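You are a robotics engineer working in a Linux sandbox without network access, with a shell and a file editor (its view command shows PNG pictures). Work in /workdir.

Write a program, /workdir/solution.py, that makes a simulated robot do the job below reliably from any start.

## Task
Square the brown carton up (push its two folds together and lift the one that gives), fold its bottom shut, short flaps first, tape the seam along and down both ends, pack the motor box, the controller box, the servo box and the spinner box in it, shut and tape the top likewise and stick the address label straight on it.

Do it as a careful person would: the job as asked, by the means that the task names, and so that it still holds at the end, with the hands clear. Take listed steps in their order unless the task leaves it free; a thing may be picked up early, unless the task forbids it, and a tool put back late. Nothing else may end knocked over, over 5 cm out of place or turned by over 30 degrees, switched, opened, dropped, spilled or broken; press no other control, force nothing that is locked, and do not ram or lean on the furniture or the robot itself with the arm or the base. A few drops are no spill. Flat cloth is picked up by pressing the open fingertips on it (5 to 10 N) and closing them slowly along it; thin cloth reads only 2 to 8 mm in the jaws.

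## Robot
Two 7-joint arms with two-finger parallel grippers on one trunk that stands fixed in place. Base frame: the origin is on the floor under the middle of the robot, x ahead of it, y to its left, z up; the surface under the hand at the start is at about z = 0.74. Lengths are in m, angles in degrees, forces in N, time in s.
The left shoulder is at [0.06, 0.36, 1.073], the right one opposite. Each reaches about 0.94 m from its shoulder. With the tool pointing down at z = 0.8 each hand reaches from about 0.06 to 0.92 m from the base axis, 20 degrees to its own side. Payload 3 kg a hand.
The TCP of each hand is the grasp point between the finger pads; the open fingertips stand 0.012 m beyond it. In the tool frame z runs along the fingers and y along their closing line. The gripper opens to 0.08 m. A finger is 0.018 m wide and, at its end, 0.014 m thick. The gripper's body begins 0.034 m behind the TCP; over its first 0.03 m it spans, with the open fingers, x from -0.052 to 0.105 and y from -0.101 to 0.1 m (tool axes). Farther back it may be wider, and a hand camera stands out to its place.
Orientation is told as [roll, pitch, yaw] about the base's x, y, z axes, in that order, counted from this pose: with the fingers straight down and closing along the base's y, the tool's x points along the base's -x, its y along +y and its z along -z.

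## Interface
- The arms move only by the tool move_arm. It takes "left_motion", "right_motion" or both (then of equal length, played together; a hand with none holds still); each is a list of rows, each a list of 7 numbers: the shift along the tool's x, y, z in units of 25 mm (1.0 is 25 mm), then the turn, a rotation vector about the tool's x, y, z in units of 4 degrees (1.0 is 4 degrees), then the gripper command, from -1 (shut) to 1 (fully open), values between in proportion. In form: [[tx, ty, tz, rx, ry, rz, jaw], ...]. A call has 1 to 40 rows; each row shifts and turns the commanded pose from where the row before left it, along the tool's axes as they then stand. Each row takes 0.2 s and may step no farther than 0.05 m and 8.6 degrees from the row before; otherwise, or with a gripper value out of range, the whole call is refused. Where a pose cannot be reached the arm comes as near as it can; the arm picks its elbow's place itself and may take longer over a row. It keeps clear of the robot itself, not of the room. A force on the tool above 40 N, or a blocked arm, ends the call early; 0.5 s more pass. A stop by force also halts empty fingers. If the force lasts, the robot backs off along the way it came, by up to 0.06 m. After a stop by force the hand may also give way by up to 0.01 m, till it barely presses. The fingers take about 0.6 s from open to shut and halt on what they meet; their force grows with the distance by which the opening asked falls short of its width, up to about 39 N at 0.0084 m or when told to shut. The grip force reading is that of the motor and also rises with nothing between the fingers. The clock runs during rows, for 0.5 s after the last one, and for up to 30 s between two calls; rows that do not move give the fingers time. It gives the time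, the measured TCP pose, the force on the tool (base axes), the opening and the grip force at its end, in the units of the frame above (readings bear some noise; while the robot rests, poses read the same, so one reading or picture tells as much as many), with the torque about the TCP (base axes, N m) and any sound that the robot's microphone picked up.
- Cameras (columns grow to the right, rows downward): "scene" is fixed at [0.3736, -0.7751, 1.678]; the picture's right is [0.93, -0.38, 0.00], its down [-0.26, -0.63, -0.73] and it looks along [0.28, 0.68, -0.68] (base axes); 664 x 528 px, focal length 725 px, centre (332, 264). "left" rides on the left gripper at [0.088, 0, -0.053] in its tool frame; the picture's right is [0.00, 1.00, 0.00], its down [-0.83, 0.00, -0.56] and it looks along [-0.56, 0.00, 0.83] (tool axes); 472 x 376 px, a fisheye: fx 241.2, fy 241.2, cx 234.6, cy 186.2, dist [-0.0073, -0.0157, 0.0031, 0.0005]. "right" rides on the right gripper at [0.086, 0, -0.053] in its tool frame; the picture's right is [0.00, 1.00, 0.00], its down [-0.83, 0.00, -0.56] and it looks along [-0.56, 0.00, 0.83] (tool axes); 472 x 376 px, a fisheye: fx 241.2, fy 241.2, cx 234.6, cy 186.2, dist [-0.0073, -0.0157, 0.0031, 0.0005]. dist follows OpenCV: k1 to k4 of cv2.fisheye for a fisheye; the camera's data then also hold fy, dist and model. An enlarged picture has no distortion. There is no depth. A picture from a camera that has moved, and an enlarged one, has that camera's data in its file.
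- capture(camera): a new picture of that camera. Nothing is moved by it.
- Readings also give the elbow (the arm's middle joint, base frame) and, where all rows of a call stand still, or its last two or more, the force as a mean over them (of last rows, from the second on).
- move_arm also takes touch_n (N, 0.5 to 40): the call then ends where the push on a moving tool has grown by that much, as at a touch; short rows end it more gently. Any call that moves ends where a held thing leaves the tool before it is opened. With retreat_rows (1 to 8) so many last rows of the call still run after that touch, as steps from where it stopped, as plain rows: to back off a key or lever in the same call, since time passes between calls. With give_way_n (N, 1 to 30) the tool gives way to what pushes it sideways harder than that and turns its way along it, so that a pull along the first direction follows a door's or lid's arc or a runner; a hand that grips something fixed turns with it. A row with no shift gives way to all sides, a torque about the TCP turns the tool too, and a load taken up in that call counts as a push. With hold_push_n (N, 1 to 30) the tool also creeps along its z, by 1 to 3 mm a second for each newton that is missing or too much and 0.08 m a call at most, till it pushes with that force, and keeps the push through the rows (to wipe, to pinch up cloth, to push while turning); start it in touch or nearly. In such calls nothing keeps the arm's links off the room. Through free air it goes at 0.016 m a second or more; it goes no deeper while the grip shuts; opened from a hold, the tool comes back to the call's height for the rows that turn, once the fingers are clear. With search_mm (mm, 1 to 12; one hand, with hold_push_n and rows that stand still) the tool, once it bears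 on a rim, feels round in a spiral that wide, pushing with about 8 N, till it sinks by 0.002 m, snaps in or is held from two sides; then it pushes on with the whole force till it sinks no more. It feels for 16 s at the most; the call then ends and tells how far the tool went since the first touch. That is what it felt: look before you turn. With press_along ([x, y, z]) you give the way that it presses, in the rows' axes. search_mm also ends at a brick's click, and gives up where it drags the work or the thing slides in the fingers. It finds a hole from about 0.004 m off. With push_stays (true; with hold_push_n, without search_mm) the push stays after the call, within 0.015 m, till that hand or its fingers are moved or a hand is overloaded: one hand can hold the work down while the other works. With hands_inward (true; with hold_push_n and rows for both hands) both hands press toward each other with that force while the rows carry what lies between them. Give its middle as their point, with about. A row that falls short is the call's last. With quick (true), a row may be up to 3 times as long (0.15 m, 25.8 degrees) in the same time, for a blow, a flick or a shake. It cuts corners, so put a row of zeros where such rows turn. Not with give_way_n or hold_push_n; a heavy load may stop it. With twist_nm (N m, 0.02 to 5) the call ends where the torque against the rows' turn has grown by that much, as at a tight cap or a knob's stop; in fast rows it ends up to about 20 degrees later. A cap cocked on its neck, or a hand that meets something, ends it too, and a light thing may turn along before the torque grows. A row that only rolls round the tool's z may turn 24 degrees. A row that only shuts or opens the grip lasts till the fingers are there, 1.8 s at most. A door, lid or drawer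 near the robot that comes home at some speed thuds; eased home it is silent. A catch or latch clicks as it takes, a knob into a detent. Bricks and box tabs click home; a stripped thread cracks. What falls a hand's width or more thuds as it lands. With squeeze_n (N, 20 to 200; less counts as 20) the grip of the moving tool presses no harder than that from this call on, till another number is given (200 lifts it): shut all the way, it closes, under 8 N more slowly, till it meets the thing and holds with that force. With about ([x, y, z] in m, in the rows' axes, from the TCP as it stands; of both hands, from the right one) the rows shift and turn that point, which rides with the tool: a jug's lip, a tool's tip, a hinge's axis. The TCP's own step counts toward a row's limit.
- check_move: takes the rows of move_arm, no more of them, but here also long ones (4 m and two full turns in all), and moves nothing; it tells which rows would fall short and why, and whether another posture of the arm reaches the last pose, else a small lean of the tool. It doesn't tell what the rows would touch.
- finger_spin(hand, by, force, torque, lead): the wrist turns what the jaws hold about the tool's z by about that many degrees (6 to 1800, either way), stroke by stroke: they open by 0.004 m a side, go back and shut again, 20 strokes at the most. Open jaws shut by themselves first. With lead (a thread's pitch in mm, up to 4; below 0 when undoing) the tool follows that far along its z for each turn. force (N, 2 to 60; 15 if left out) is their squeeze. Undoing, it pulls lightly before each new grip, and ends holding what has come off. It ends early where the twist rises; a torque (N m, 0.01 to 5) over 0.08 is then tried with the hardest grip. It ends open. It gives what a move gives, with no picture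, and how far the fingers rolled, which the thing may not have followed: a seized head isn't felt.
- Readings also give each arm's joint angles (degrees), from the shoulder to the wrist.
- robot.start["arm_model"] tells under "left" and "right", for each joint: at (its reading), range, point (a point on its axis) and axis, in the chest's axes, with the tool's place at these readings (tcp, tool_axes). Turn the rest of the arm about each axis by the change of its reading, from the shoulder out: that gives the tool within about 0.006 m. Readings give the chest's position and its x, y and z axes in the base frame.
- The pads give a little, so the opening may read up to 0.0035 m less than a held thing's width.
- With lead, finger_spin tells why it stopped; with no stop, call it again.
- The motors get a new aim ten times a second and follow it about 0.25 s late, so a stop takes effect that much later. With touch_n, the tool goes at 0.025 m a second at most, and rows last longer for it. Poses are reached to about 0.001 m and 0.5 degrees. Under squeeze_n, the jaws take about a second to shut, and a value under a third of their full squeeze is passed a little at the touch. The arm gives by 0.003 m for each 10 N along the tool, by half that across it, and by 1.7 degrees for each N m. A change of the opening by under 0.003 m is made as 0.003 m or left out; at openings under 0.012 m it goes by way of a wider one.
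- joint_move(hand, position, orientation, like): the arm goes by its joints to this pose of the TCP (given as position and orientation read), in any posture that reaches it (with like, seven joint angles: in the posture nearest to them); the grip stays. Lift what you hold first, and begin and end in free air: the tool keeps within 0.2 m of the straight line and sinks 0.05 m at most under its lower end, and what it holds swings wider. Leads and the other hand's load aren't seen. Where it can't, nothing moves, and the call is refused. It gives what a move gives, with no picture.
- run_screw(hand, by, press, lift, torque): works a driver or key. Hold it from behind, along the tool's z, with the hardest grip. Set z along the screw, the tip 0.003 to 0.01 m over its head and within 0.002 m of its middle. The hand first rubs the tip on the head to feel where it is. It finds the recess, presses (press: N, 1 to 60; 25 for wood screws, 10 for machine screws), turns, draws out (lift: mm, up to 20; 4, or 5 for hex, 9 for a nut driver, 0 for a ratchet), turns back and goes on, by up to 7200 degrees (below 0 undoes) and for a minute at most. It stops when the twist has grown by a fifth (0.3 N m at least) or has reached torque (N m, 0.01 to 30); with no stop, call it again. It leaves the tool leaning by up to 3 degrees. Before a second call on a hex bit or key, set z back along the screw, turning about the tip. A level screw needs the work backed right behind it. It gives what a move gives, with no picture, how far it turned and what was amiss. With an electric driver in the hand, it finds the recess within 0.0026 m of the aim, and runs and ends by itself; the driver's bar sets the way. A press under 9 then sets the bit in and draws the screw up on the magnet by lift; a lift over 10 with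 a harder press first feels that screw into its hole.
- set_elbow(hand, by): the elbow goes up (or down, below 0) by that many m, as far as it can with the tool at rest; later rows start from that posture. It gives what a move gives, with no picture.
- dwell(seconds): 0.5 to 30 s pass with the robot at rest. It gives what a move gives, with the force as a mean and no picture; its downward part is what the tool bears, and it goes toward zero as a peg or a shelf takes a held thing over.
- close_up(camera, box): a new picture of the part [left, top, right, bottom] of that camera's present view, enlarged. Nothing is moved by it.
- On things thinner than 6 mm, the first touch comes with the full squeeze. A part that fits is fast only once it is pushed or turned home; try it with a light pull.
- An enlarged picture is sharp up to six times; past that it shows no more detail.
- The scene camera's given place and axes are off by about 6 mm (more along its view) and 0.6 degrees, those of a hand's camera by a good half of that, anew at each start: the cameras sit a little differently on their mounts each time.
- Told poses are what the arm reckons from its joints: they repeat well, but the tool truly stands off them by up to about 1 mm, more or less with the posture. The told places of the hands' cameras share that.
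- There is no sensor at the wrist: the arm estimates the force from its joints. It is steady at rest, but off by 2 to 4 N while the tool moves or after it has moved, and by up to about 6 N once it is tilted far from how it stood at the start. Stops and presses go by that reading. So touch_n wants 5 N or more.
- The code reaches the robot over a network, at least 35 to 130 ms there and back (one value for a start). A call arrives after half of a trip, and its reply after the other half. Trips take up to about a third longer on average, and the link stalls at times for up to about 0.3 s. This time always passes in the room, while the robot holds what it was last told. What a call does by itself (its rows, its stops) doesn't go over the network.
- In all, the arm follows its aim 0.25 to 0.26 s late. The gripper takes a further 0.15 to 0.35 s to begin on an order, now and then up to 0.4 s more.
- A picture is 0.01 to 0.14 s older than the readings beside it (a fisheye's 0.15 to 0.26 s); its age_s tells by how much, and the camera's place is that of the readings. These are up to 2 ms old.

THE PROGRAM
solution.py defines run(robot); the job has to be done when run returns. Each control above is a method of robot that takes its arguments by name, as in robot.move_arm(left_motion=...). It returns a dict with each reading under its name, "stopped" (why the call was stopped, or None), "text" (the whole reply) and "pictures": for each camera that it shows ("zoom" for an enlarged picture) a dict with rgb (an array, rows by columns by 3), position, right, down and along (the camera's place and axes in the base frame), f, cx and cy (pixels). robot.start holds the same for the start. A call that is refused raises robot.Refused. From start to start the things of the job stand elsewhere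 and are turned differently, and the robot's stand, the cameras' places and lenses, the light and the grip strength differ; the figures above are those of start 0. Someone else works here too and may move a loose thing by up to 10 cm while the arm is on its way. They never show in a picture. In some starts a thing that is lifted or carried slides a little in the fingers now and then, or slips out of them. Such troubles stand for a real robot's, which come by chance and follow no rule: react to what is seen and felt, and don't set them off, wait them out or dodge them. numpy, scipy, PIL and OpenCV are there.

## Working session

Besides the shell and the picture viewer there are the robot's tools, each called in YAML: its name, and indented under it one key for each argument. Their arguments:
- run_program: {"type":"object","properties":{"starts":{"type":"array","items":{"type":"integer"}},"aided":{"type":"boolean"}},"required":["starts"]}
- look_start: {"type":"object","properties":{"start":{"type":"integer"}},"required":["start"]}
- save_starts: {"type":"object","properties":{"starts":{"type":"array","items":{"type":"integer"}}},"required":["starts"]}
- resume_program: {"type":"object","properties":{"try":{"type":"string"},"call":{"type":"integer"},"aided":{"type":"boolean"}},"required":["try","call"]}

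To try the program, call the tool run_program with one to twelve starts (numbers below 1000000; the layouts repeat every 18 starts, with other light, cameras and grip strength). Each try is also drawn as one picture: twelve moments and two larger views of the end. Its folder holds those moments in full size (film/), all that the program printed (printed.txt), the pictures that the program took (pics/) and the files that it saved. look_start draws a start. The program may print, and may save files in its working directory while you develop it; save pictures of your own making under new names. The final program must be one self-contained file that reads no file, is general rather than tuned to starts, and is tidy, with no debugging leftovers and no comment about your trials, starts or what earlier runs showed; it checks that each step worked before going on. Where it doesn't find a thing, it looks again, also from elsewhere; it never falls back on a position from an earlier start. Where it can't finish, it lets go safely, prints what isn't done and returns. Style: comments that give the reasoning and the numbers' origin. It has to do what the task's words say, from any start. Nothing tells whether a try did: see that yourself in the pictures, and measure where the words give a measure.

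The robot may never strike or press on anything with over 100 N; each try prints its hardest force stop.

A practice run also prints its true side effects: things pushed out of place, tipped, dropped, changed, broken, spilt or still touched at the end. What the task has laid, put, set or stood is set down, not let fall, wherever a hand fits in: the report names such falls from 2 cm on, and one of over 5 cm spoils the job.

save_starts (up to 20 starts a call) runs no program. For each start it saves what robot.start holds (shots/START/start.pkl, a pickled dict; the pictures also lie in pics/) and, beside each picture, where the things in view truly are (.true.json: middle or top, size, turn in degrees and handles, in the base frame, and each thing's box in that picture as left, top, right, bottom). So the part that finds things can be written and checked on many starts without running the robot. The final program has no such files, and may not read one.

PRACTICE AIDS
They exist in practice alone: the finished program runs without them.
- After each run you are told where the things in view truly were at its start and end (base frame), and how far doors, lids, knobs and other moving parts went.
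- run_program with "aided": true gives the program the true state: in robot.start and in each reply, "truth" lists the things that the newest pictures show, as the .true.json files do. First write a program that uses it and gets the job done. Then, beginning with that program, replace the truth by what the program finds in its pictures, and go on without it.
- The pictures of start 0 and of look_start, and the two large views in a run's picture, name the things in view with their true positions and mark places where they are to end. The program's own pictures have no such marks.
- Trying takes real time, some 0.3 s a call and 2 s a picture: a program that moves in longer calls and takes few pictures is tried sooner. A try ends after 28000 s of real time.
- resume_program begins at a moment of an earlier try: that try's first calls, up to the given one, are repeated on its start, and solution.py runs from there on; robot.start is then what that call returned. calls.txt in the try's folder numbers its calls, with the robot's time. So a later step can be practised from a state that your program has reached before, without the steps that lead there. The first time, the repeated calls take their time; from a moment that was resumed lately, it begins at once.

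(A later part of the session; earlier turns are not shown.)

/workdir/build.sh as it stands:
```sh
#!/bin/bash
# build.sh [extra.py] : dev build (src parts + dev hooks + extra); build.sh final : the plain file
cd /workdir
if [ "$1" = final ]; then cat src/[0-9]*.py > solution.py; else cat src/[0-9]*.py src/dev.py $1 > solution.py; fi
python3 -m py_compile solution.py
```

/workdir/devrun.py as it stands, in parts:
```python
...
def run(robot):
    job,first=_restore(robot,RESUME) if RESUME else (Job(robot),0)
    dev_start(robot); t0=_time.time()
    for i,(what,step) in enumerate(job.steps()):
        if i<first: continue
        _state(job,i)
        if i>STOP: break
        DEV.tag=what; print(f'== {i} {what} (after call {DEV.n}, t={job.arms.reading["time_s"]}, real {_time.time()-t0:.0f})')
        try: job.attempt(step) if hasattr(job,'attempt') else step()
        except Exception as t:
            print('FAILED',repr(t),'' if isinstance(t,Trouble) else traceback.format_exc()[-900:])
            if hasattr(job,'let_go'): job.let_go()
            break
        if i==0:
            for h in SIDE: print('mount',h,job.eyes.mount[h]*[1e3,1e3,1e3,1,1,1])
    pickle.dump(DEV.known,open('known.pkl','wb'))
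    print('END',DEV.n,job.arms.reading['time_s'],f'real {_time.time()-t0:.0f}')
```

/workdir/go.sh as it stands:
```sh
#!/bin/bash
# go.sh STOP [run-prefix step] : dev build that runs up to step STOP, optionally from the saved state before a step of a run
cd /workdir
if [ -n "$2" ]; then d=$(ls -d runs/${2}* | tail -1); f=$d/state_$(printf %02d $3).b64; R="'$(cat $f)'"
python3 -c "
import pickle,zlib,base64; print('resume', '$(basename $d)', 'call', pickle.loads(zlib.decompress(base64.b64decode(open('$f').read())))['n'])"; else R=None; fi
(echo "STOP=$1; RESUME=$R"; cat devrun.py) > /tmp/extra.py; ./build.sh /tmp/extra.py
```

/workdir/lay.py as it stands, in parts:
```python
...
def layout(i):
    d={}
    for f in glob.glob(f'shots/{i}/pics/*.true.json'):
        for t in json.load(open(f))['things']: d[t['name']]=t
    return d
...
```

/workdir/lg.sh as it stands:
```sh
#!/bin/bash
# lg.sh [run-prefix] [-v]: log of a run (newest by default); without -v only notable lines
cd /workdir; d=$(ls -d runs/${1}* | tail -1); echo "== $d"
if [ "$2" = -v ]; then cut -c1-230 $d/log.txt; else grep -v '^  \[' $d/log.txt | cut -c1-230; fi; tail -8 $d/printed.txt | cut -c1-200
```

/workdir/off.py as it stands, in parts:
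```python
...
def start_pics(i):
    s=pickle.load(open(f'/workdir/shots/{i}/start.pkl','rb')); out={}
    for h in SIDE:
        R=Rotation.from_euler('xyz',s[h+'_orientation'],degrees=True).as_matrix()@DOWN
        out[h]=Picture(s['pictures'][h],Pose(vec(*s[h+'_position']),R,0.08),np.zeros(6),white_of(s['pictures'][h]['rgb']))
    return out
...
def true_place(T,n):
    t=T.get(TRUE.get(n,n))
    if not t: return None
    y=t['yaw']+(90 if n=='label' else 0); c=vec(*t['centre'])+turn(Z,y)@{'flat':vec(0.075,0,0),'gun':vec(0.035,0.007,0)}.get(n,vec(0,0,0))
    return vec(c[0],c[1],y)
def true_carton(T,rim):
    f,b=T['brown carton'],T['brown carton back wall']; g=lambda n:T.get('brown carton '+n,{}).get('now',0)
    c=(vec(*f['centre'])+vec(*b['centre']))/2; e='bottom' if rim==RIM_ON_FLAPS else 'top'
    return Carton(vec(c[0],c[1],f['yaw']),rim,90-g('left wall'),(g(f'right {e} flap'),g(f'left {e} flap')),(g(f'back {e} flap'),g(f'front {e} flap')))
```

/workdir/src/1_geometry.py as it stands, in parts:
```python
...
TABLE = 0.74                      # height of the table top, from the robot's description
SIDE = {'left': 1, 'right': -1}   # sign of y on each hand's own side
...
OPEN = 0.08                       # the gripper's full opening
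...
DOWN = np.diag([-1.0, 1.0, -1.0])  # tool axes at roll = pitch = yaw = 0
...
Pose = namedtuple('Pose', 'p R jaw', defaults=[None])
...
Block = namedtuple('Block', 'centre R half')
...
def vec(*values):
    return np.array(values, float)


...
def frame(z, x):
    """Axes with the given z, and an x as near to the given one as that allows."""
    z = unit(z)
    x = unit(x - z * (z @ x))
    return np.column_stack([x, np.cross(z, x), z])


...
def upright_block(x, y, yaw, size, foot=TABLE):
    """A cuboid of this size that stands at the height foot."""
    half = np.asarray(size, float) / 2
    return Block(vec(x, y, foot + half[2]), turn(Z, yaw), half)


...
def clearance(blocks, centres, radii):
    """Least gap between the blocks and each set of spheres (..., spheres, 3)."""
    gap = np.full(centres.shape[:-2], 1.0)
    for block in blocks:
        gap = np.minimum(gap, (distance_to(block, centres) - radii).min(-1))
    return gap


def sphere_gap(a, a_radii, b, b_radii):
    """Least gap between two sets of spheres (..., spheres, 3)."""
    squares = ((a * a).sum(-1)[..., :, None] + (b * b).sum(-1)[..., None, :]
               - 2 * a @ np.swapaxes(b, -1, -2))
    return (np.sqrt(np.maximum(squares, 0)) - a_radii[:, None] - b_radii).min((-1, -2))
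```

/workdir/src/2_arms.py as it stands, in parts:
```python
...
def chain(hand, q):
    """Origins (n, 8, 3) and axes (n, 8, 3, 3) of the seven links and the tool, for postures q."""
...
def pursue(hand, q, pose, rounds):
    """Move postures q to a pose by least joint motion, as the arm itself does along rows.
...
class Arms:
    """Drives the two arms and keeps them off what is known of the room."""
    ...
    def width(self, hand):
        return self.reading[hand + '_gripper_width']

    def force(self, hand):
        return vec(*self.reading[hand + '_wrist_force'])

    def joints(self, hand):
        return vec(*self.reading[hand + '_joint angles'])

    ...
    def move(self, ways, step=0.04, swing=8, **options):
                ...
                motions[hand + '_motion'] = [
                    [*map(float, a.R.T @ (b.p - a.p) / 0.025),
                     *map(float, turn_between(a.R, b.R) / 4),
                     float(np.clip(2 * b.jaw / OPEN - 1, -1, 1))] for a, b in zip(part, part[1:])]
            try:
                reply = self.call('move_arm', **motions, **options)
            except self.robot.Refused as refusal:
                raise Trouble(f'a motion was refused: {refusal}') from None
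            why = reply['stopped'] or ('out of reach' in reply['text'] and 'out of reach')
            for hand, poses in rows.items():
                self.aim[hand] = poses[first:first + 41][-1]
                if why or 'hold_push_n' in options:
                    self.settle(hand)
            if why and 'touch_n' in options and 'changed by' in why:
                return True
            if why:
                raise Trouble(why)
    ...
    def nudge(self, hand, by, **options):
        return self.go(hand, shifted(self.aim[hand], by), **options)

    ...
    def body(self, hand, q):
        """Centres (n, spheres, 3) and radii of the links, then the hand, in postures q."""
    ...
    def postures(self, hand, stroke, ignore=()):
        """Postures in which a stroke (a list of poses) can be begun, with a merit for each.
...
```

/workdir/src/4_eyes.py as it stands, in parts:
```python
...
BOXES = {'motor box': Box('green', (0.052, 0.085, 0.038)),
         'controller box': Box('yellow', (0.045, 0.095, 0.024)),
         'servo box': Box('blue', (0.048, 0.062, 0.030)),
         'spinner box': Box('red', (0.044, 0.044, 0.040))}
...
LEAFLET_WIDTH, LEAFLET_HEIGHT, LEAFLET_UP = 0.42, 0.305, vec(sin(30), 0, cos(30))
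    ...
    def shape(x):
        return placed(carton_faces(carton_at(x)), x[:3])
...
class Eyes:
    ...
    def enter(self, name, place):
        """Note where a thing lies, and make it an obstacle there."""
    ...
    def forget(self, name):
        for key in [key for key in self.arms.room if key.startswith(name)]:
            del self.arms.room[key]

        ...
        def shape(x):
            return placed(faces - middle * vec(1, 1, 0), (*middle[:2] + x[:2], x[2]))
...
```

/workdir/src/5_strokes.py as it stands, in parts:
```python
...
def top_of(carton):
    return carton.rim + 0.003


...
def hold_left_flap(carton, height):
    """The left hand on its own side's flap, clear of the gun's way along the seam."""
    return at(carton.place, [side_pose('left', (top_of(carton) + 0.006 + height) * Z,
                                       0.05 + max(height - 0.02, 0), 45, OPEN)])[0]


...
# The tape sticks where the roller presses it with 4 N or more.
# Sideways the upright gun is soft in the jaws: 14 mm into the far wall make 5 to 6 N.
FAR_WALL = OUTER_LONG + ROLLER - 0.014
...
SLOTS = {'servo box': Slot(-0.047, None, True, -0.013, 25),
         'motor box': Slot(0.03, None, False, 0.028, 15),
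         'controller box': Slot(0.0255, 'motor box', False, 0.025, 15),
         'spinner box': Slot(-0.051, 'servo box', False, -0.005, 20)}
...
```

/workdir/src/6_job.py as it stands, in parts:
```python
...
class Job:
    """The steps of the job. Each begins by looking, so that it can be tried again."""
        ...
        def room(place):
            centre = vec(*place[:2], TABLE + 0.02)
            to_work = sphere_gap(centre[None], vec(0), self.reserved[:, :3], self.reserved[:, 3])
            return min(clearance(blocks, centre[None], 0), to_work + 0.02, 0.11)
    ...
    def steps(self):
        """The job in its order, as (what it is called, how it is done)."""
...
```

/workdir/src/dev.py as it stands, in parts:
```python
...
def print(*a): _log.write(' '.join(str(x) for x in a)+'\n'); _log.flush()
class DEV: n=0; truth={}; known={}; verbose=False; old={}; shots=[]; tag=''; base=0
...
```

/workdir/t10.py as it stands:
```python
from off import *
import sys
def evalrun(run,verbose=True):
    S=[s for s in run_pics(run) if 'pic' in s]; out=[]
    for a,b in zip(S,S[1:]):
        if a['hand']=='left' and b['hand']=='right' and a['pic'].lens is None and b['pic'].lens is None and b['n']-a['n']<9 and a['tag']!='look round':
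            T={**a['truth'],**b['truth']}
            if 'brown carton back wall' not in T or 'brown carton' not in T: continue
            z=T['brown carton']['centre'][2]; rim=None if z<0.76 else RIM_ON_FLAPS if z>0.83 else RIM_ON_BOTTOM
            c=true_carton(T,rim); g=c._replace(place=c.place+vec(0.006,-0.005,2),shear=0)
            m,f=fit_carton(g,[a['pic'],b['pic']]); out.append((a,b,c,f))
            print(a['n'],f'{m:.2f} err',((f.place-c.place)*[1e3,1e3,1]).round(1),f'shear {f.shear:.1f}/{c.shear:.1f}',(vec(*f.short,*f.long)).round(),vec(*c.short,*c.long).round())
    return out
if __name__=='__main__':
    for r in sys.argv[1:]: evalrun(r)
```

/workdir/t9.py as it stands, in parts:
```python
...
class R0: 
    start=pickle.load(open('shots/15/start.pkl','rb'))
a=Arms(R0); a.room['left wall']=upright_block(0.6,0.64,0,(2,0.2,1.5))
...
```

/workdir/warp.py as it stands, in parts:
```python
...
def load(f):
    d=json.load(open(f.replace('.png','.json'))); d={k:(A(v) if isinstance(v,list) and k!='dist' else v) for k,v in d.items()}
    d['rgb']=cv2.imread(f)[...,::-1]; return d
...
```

```bash
cd /workdir; cat > dry.py <<'E'
# kinematic dry run: fake robot + eyes that are told the truth
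from off import *
import off,zlib,base64,sys,traceback
class Fake:
    class Refused(Exception): pass
    def __init__(s):
        s.start=pickle.load(open('shots/15/start.pkl','rb')); s.q={h:vec(*s.start[h+'_joint angles']) for h in SIDE}; s.w={h:0.08 for h in SIDE}; s.n=0; s.held=0.022; s.worst=(1,''); s.tag=''
        s.cmd={h:s.fk(h) for h in SIDE}
    def fk(s,h): o,a=chain(h,s.q[h][None]); return Pose(o[0,7],a[0,7])
    def reply(s,text=''):
        s.n+=1; r=dict(stopped=None,text=text,time_s=0)
        for h in SIDE:
            p=s.fk(h); r.update({h+'_position':p.p,h+'_orientation':Rotation.from_matrix(p.R@DOWN).as_euler('xyz',degrees=True),h+'_gripper_width':s.w[h] or s.held,h+'_wrist_force':[0,0,0],h+'_joint angles':s.q[h]})
        return r
    def dwell(s,seconds): return s.reply()
    def joint_move(s,hand,position,orientation,like): s.q[hand]=vec(*like); s.cmd[hand]=s.fk(hand); return s.reply()
    def move_arm(s,**a):
        text=''; hs=[h for h in SIDE if h+'_motion' in a]
        for k in range(len(a[hs[0]+'_motion'])):
            for h in hs:
                row=vec(*a[h+'_motion'][k]); c=s.cmd[h]
                assert np.linalg.norm(row[:3])<=2 and np.linalg.norm(row[3:6])<=2.15
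                s.cmd[h]=Pose(c.p+c.R@row[:3]*0.025,c.R@Rotation.from_rotvec(row[3:6]*4,degrees=True).as_matrix()); s.w[h]=(row[6]+1)*0.04
                q,m=pursue(h,s.q[h][None],s.cmd[h],4); s.q[h]=q[0]
                if m[0]>0.003: text='out of reach'
            A=s.arms; A.reading=s.reply(); s.n-=1
            b={h:A.body(h,s.q[h][None]) for h in SIDE}; g=sphere_gap(*b['left'],*b['right'])[0]
            if g<s.worst[0]: s.worst=(round(g,3),'arms '+s.tag)
            for h in hs:
                for n,blk in A.room.items():
                    if n not in('table','mast') and not n.startswith(('carton','unseen')) and 'column' not in n and not any(w in s.tag for w in n.split()[:1]) and not(n.startswith('gun') and 'tape' in s.tag) and not (n=='feeder' and 'label' in s.tag) and n!=s.skip:
                        g=clearance([blk],b[h][0][:,2:],b[h][1][2:])[0]
                        if g<s.worst[0]: s.worst=(round(g,3),f'{h}-{n} in {s.tag}')
        return s.reply(text)
def dry(L,first=0,verbose=True):
    r=Fake(); job=Job(r); a,e=job.arms,job.eyes; r.arms=a; r.skip=None; notes=[]
    for n,x in L['places'].items(): e.enter(n,x)
    e.forget('unseen'); a.room['left wall']=upright_block(0.65,L['wall']+0.1,0,(2,0.2,1.5))
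    R=frame(LEAFLET_UP,X); foot=vec(L['leaf'][0]-0.0965-0.008,L['leaf'][1],TABLE)
    a.room['leaflet']=Block(foot+R@vec(0.095,0,LEAFLET_HEIGHT/2-0.05),R,vec(0.1,0.215,LEAFLET_HEIGHT/2+0.06)); a.room['far wall']=upright_block(foot[0]+0.293,0,0,(0.2,2,1.5))
    e.glance=e.zoom=lambda *k:None; e.unmoved=lambda *k:True
    e.spot=lambda n,*k:(1.0,e.places[n])
    off.fit_carton=lambda c,p:(1.0,c)
    def press(h,way,f,reach):
        a.nudge(h,way*0.005)
        if 'pack' in r.tag: pass
    a.press=press
    _ma=job.move_aside
    def ma(n): notes.append('aside '+n); r.skip=n; _ma(n); r.skip=None
    job.move_aside=ma
    _cs=job.choose_site
    def cs(*k): x=_cs(*k); notes.append(str(x.round(2))); return x
    job.choose_site=cs
    if hasattr(off,'dry_patch'): off.dry_patch(job,r)
    for i,(what,step) in enumerate(job.steps()):
        if i==0: continue
        r.tag=what; t=time.time()
        if what.startswith('pack'):
            n=what[9:]; r.held=BOXES[n].size[int(SLOTS[n].lengthwise)]
        else: r.held=0.022 if 'tape' in what else 0.002
        for k in range(3):
            try: step(); break
            except Trouble as tr: notes.append(f'[{i}] {tr}')
        else: return False,notes,r.worst
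        if verbose: print(i,what,r.n,f'{time.time()-t:.1f}s',r.worst)
    return True,notes,r.worst
def known_layout(i):
    T=layout(i)
    for f in glob.glob('runs/*/known0.pkl'):
        if int(f.split('start')[1].split('/')[0])%18==i: T.update(pickle.load(open(f,'rb')))
    P={n:true_place(T,n) for n in('flat','gun','label',*BOXES)}
    if any(v is None for v in P.values()): return None
    wall=0.55
    for f in glob.glob('runs/*/log.txt'):
        if int(f.split('start')[1].split('/')[0])%18==i:
            for l in open(f):
                if l.startswith('wall'): wall=float(l.split()[1])
    return dict(places=P,wall=wall,leaf=T['leaflet']['centre'] if 'leaflet' in T else (0.93,-0.03))
if __name__=='__main__':
    for i in map(int,sys.argv[1:]):
        L=known_layout(i); print(i,L and dry(L,verbose=len(sys.argv)==2))
E
python3 - <<'E'
p='/workdir/devrun.py'; s=open(p).read()
s=s.replace("        if i==0:\n","        if i==0:\n            pickle.dump(DEV.known,open('known0.pkl','wb')); print('wall',round(job.arms.room['left wall'].centre[1]-0.1,3))\n")
open(p,'w').write(s)
E
python3 - <<'E'
from dry import *
_cb=Arms.choose_both
def cb(s,st,ig=()):
    m,g=_cb(s,st,ig)
    if m<=0.2:
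        F=[s.postures(h,st[h],ig) for h in SIDE]; print('   merit',m,[f[0][:3].round(2) for f in F])
        if all(len(f[0]) for f in F):
            for k in range(0,F[0][1].shape[1],4):
                (A_,ra),(B_,rb)=s.body('left',F[0][1][0,k][None]),s.body('right',F[1][1][0,k][None]); D=np.linalg.norm(A_[0][:,None]-B_[0][None],axis=-1)-ra[:,None]-rb; print(k,[int(x) for x in np.unravel_index(D.argmin(),D.shape)],D.min().round(3),end='; ')
        raise SystemExit
    return m,g
Arms.choose_both=cb
print(dry(known_layout(15)))
E
```

```text
1 square the carton up 29 1.6s (np.float64(0.031), 'left-motor box in square the carton up')
2 stand it up 49 0.7s (np.float64(0.031), 'left-motor box in square the carton up')
3 fold the bottom's short flaps 62 0.5s (np.float64(0.031), 'left-motor box in square the carton up')
4 turn it to the gun 73 0.8s (np.float64(0.031), 'left-motor box in square the carton up')
5 fold the bottom's long flaps 88 0.7s (np.float64(0.031), 'left-motor box in square the carton up')
   merit -0.038677942877801824 [array([0.94, 0.94, 0.94]), array([0.53, 0.53, 0.52])]
0 [31, 16] 0.147; 4 [31, 16] 0.121; 8 [31, 16] 0.138; 12 [30, 45] 0.148; 16 [33, 41] -0.008; 20 [33, 40] 0.008; 24 [33, 40] 0.027; 28 [28, 44] 0.054; 32 [28, 44] 0.06; 36 [28, 45] 0.064; 40 [28, 45] 0.072; 44 [34, 45] 0.079; 48 [28, 40] 0.067; 52 [28, 40] 0.053; 
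```

```bash
cd /workdir; python3 - <<'E'
p='src/5_strokes.py'; s=open(p).read()
s=s.replace("(top_of(carton) + 0.006 + height) * Z,\n                                       0.05 + max(height - 0.02, 0), 45, OPEN)","(top_of(carton) + 0.007 + height) * Z,\n                                       0.05 + max(height - 0.02, 0), 37, OPEN)")
open(p,'w').write(s)
E
python3 dry.py 15 2>&1 | tail -22
```

```text
1 square the carton up 29 1.7s (np.float64(0.031), 'left-motor box in square the carton up')
2 stand it up 49 0.8s (np.float64(0.031), 'left-motor box in square the carton up')
3 fold the bottom's short flaps 62 0.6s (np.float64(0.031), 'left-motor box in square the carton up')
4 turn it to the gun 73 0.9s (np.float64(0.031), 'left-motor box in square the carton up')
5 fold the bottom's long flaps 88 0.5s (np.float64(0.031), 'left-motor box in square the carton up')
6 tape the bottom 135 1.6s (np.float64(0.007), 'arms tape the bottom')
7 turn it over 152 0.9s (np.float64(0.007), 'arms tape the bottom')
8 spread the top flaps 168 0.5s (np.float64(0.007), 'arms tape the bottom')
9 pack the servo box 189 0.4s (np.float64(0.007), 'arms tape the bottom')
10 pack the motor box 224 1.2s (np.float64(0.007), 'arms tape the bottom')
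11 pack the controller box 245 0.4s (np.float64(0.007), 'arms tape the bottom')
12 pack the spinner box 272 0.6s (np.float64(0.007), 'arms tape the bottom')
13 look at the packed carton 277 0.1s (np.float64(0.007), 'arms tape the bottom')
14 fold the top's short flaps 294 0.6s (np.float64(0.007), 'arms tape the bottom')
15 fold the top's long flaps 308 0.5s (np.float64(0.007), 'arms tape the bottom')
16 tape the top 354 1.3s (np.float64(0.007), 'arms tape the bottom')
17 stick the label on 382 0.7s (np.float64(0.007), 'arms tape the bottom')
18 press the label down 399 0.1s (np.float64(0.007), 'arms tape the bottom')
19 take the hands clear 404 0.1s (np.float64(0.007), 'arms tape the bottom')
15 (True, ['[  0.44  -0.15 -90.  ]', '[  0.59  -0.02 -11.  ]', 'aside motor box', '[10] the motor box had to be moved before it could be gripped'], (np.float64(0.007), 'arms tape the bottom'))
```

```bash
cd /workdir; ./go.sh 99 054 6
```

```text
resume 054_start15 call 190
```

resume_program:
  try: "054_start15"
  call: 190
  aided: true

```text
start 15: the program ran to its end; ended at 521 s after 152 calls; force stops 0; side effects: none; picture: runs/056_start15/film.png
truly, at the start (base frame, m): brown carton middle [0.557, -0.014, 0.742], turned -97.0 degrees; motor box middle [0.553, 0.176, 0.759], turned 133.0 degrees; brown carton inside top [0.515, -0.009, 0.818], turned -97.0 degrees; controller box middle [0.615, 0.366, 0.752], turned 172.0 degrees; servo box middle [0.74, 0.17, 0.755], turned 126.0 degrees; spinner box middle [0.753, 0.278, 0.76], turned 90.0 degrees; address label middle [0.868, 0.314, 0.815], turned -92.0 degrees; brown carton back wall middle [0.538, -0.163, 0.751], turned to 178.0 degrees (shut 90.0, open 0.0); brown carton back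 top flap middle [0.624, -0.174, 0.751], turned to 0.0 degrees (shut 90.0, open 0.0); brown carton back bottom flap middle [0.452, -0.152, 0.751], turned to 0.0 degrees (shut 90.0, open 0.0); brown carton front top flap middle [0.643, -0.025, 0.742], turned to 0.0 degrees (shut 90.0, open 0.0); brown carton left wall middle [0.561, 0.021, 0.748], turned to 2.0 degrees (shut 90.0, open 0.0); brown carton front bottom flap middle [0.471, -0.003, 0.742], turned to 0.0 degrees (shut 90.0, open 0.0); brown carton left top flap middle [0.643, 0.01, 0.748], turned to 0.0 degrees (shut 90.0, open 0.0); brown carton left bottom flap middle [0.48, 0.031, 0.748], turned to 0.0 degrees (shut 90.0, open 0.0); red tape gun middle [0.641, -0.413, 0.769], turned 35.0 degrees
truly, at the end (base frame, m): brown carton middle [0.579, -0.086, 0.79], turned 170.0 degrees; motor box middle [0.553, 0.176, 0.759], turned 133.0 degrees; brown carton inside top [0.593, -0.01, 0.748], turned 170.0 degrees; controller box middle [0.615, 0.366, 0.752], turned 172.0 degrees; servo box middle [0.74, 0.17, 0.755], turned 126.0 degrees; spinner box middle [0.753, 0.278, 0.76], turned 90.0 degrees; address label middle [0.868, 0.314, 0.815], turned -92.0 degrees; brown carton front top flap middle [0.575, -0.111, 0.866], turned to -42.6 degrees (shut 90.0, open 0.0); brown carton back top flap middle [0.605, 0.092, 0.866], turned to -42.7 degrees (shut 90.0, open 0.0); brown carton left top flap middle [0.7, -0.029, 0.872], turned to 0.0 degrees (shut 90.0, open 0.0); brown carton right top flap middle [0.48, 0.01, 0.872], turned to -0.0 degrees (shut 90.0, open 0.0); brown carton back wall middle [0.6, 0.067, 0.79], turned to 92.6 degrees (shut 90.0, open 0.0); brown carton left wall middle [0.7,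 -0.029, 0.79], turned to 87.4 degrees (shut 90.0, open 0.0); brown carton right wall middle [0.48, 0.01, 0.79], turned to 87.4 degrees (shut 90.0, open 0.0); brown carton front bottom flap middle [0.586, -0.048, 0.742], turned to 90.4 degrees (shut 90.0, open 0.0); brown carton left bottom flap middle [0.662, -0.024, 0.751], turned to 97.3 degrees (shut 90.0, open 0.0)
truly, parts that move: brown carton back wall turns from 90 (shut) to 0 (open) degrees: 178 at the start, 92.6 to 178 on the way, 92.6 at the end; brown carton back top flap turns from 90 (shut) to 0 (open) degrees: 0 at the start, -87.1 to 0.9 on the way, -42.7 at the end; brown carton back bottom flap turns from 90 (shut) to 0 (open) degrees: 0 at the start, 0 to 90.5 on the way, 90.3 at the end; brown carton front top flap turns from 90 (shut) to 0 (open) degrees: 0 at the start, -86.9 to 1.2 on the way, -42.6 at the end; brown carton left wall turns from 90 (shut) to 0 (open) degrees: 2 at the start, 2 to 87.4 on the way, 87.4 at the end; brown carton front bottom flap turns from 90 (shut) to 0 (open) degrees: 0 at the start, 0 to 90.6 on the way, 90.4 at the end; brown carton left top flap turns from 90 (shut) to 0 (open) degrees: 0 at the start, 0 to 0 on the way, 0 at the end; brown carton left bottom flap turns from 90 (shut) to 0 (open) degrees: 0 at the start, 0 to 100.5 on the way, 97.3 at the end
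```

```bash
cd /workdir; ./lg.sh 056 -v | grep -v '^  \[[0-9]*\][jd]' | cut -c1-150
```

```text
== runs/056_start15
== 6 tape the bottom (after call 190, t=286.1, real 0)
spot gun 0.93 [ 0.665 -0.385 35.601] err -0.3,2.1,0.6
  [195]m R 615,-453,871 F1,0,-1 w60  | 
  [198]m R 615,-452,806 F0,-0,0 w60  | ft=1
  [199]m R 616,-452,770 F1,0,-0 w60  | 
  [200]m R 616,-452,770 F-0,-0,2 w22  | 
  [203]m R 616,-452,990 F0,-1,-4 w22  | 
  [211]m L 515,-1,1050 F1,-1,0 w80 R 762,-54,1201 F-1,-0,-4 w22  | 
  [214]m L 515,-1,990 F-0,-1,1 w80  | 
  [215]m L 515,-1,944 F-0,-1,10 w44  | kb=75 kt=1 fb=74 C=571,-90,864,y-12,t90
  [217]m L 515,-1,930 F-0,-1,11 w44  | kb=89 fb=89
  [218]m R 757,-53,1055 F0,-1,-2 w22  | kb=90 fb=90
[219]m R 727,-48,1056 F7,-2,-4 w22  heard: rip | C=570,-90,864,y-12,t90
[220]m R 726,-48,1093 F6,-3,-6 w22  heard: rip | C=569,-90,864,y-12,t90
[221]m R 755,-52,1106 F-1,-1,-4 w22  heard: rip | C=570,-90,864,y-12,t90
  [222]m R 755,-52,1103 F1,-1,6 w22  | 
[223]m R 714,-44,1102 F1,-0,3 w22  heard: rip | fb=91
  [224]m L 602,48,945 F0,0,2 w80  | 
  [225]m L 601,48,929 F0,-2,9 w80  | 
[226]m R 550,-10,1102 F1,1,1 w22  heard: rip, rip, rip | 
  [227]m R 288,43,979 F-1,-1,-2 w22  | fb=90
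  [228]m R 293,42,979 F-4,1,-2 w22  | C=571,-90,864,y-11,t90
[229]m R 298,42,949 F-3,1,-2 w22  heard: rip | kt=0 C=578,-89,864,y-9,t90
  [232]m R 294,42,948 F-0,-0,-3 w22  | 
  [233]m R 381,24,1016 F-6,1,-2 w22  | C=579,-89,864,y-9,t90
  [234]m R 348,30,1012 F1,-2,-3 w22  | 
[235]m R 303,39,1152 F-2,-1,-4 w22  heard: snap | 
  [236]m L 617,127,1030 F2,-2,1 w80  | kt=1 C=578,-87,864,y-9,t90
  [241]m R 615,-452,921 F2,-0,-5 w22  | 
  [244]m R 615,-450,792 F0,-1,-4 w22  | 
  [245]m R 615,-451,771 F1,-1,-3 w22  | 
  [246]m R 615,-451,771 F0,-1,-1 w60  | 
  [247]m R 615,-451,891 F1,-1,-1 w60  | 
carton 0.88 [ 0.593 -0.01  -9.924] sh2 [98. 98.] [85. 82.] err -0.2,1.7,-0.9 true lw87 [99, 100, 90, 90, 0, 0, 1, 1]
== 7 turn it over (after call 255, t=394.0, real 82)
  [260]m L 619,132,1011 F-0,-2,2 w70 R 569,-152,1012 F-1,-2,-1 w70  | 
  [261]m L 612,94,852 F2,-2,2 w70 R 575,-115,851 F0,-0,0 w70  | 
  [262]m L 611,82,851 F0,5,2 w70 R 578,-101,852 F-3,-7,0 w70  | C=579,-85,864,y-10,t90
  [263]m L 608,81,920 F4,6,1 w70 R 576,-99,920 F-1,-8,-1 w70  | C=594,-88,917,y170,t90
  [264]m L 610,82,926 F2,6,2 w70 R 578,-101,926 F-1,-8,-0 w70  | C=579,-86,899,y170,t90
  [265]m L 611,82,821 F2,6,3 w70 R 578,-101,821 F-2,-8,0 w70  | C=584,-86,804,y170,t90
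  [266]m L 612,91,821 F2,-3,2 w70 R 576,-111,822 F1,0,-0 w70  | lb=99 C=579,-86,790,y170,t90
  [267]m L 617,122,851 F0,-3,1 w70 R 571,-143,852 F-0,-0,-2 w70  | 
carton 0.87 [ 0.589 -0.01  -9.932] sh-2 [-0. -0.] [-0.  0.] err -1.0,-0.6,0.1 true lw87 [99, 99, 90, 90, 0, 0, 1, 1]
== 8 spread the top flaps (after call 276, t=437.6, real 105)
  [283]m L 596,34,982 F1,-4,2 w80 R 581,-54,983 F0,-1,-1 w80  | 
  [284]m L 596,34,907 F1,-2,4 w80 R 581,-54,908 F0,-0,0 w80  | 
  [285]m L 612,120,858 F0,-4,7 w80 R 566,-139,858 F-0,2,6 w80  | kt=-87 ft=-87 lb=97 rb=98
  [286]m L 614,136,1034 F0,-2,2 w80 R 563,-156,1033 F-0,-0,-2 w80  | kt=-43 ft=-43
carton 0.71 [  0.59   -0.007 -10.196] sh-2 [-0. -0.] [-39. -42.] err 0.8,2.3,-0.2 true lw87 [98, 97, 90, 90, 0, 0, -43, -43]
carton 0.71 [ 0.59  -0.009 -9.525] sh-2 [-0. -0.] [-37. -41.] err 0.2,0.1,0.5 true lw87 [98, 97, 90, 90, 0, 0, -43, -43]
carton 0.71 [ 0.59  -0.009 -9.424] sh-2 [-0. -0.] [-36. -41.] err 0.2,0.4,0.6 true lw87 [98, 97, 90, 90, 0, 0, -43, -43]
FAILED Trouble('the carton is not to be found as it was left') 
END 342 521.1 real 148
```

```bash
cd /workdir; ls; wc -l src/*
```

```text
__pycache__
build.sh
devrun.py
dry.py
go.sh
kin.py
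last.sh
lay.py
lg.sh
lib0.py
mk.sh
mont.py
off.py
pics
runs
shots
solution.py
src
start0
t1.py
t10.py
t2.py
t3.py
t4.py
t5.py
t6.py
t7.py
t8.py
t9.py
t_col.py
v
warp.py
  134 src/1_geometry.py
  374 src/2_arms.py
  219 src/3_sight.py
  386 src/4_eyes.py
  218 src/5_strokes.py
  524 src/6_job.py
   62 src/dev.py
 1917 total
```

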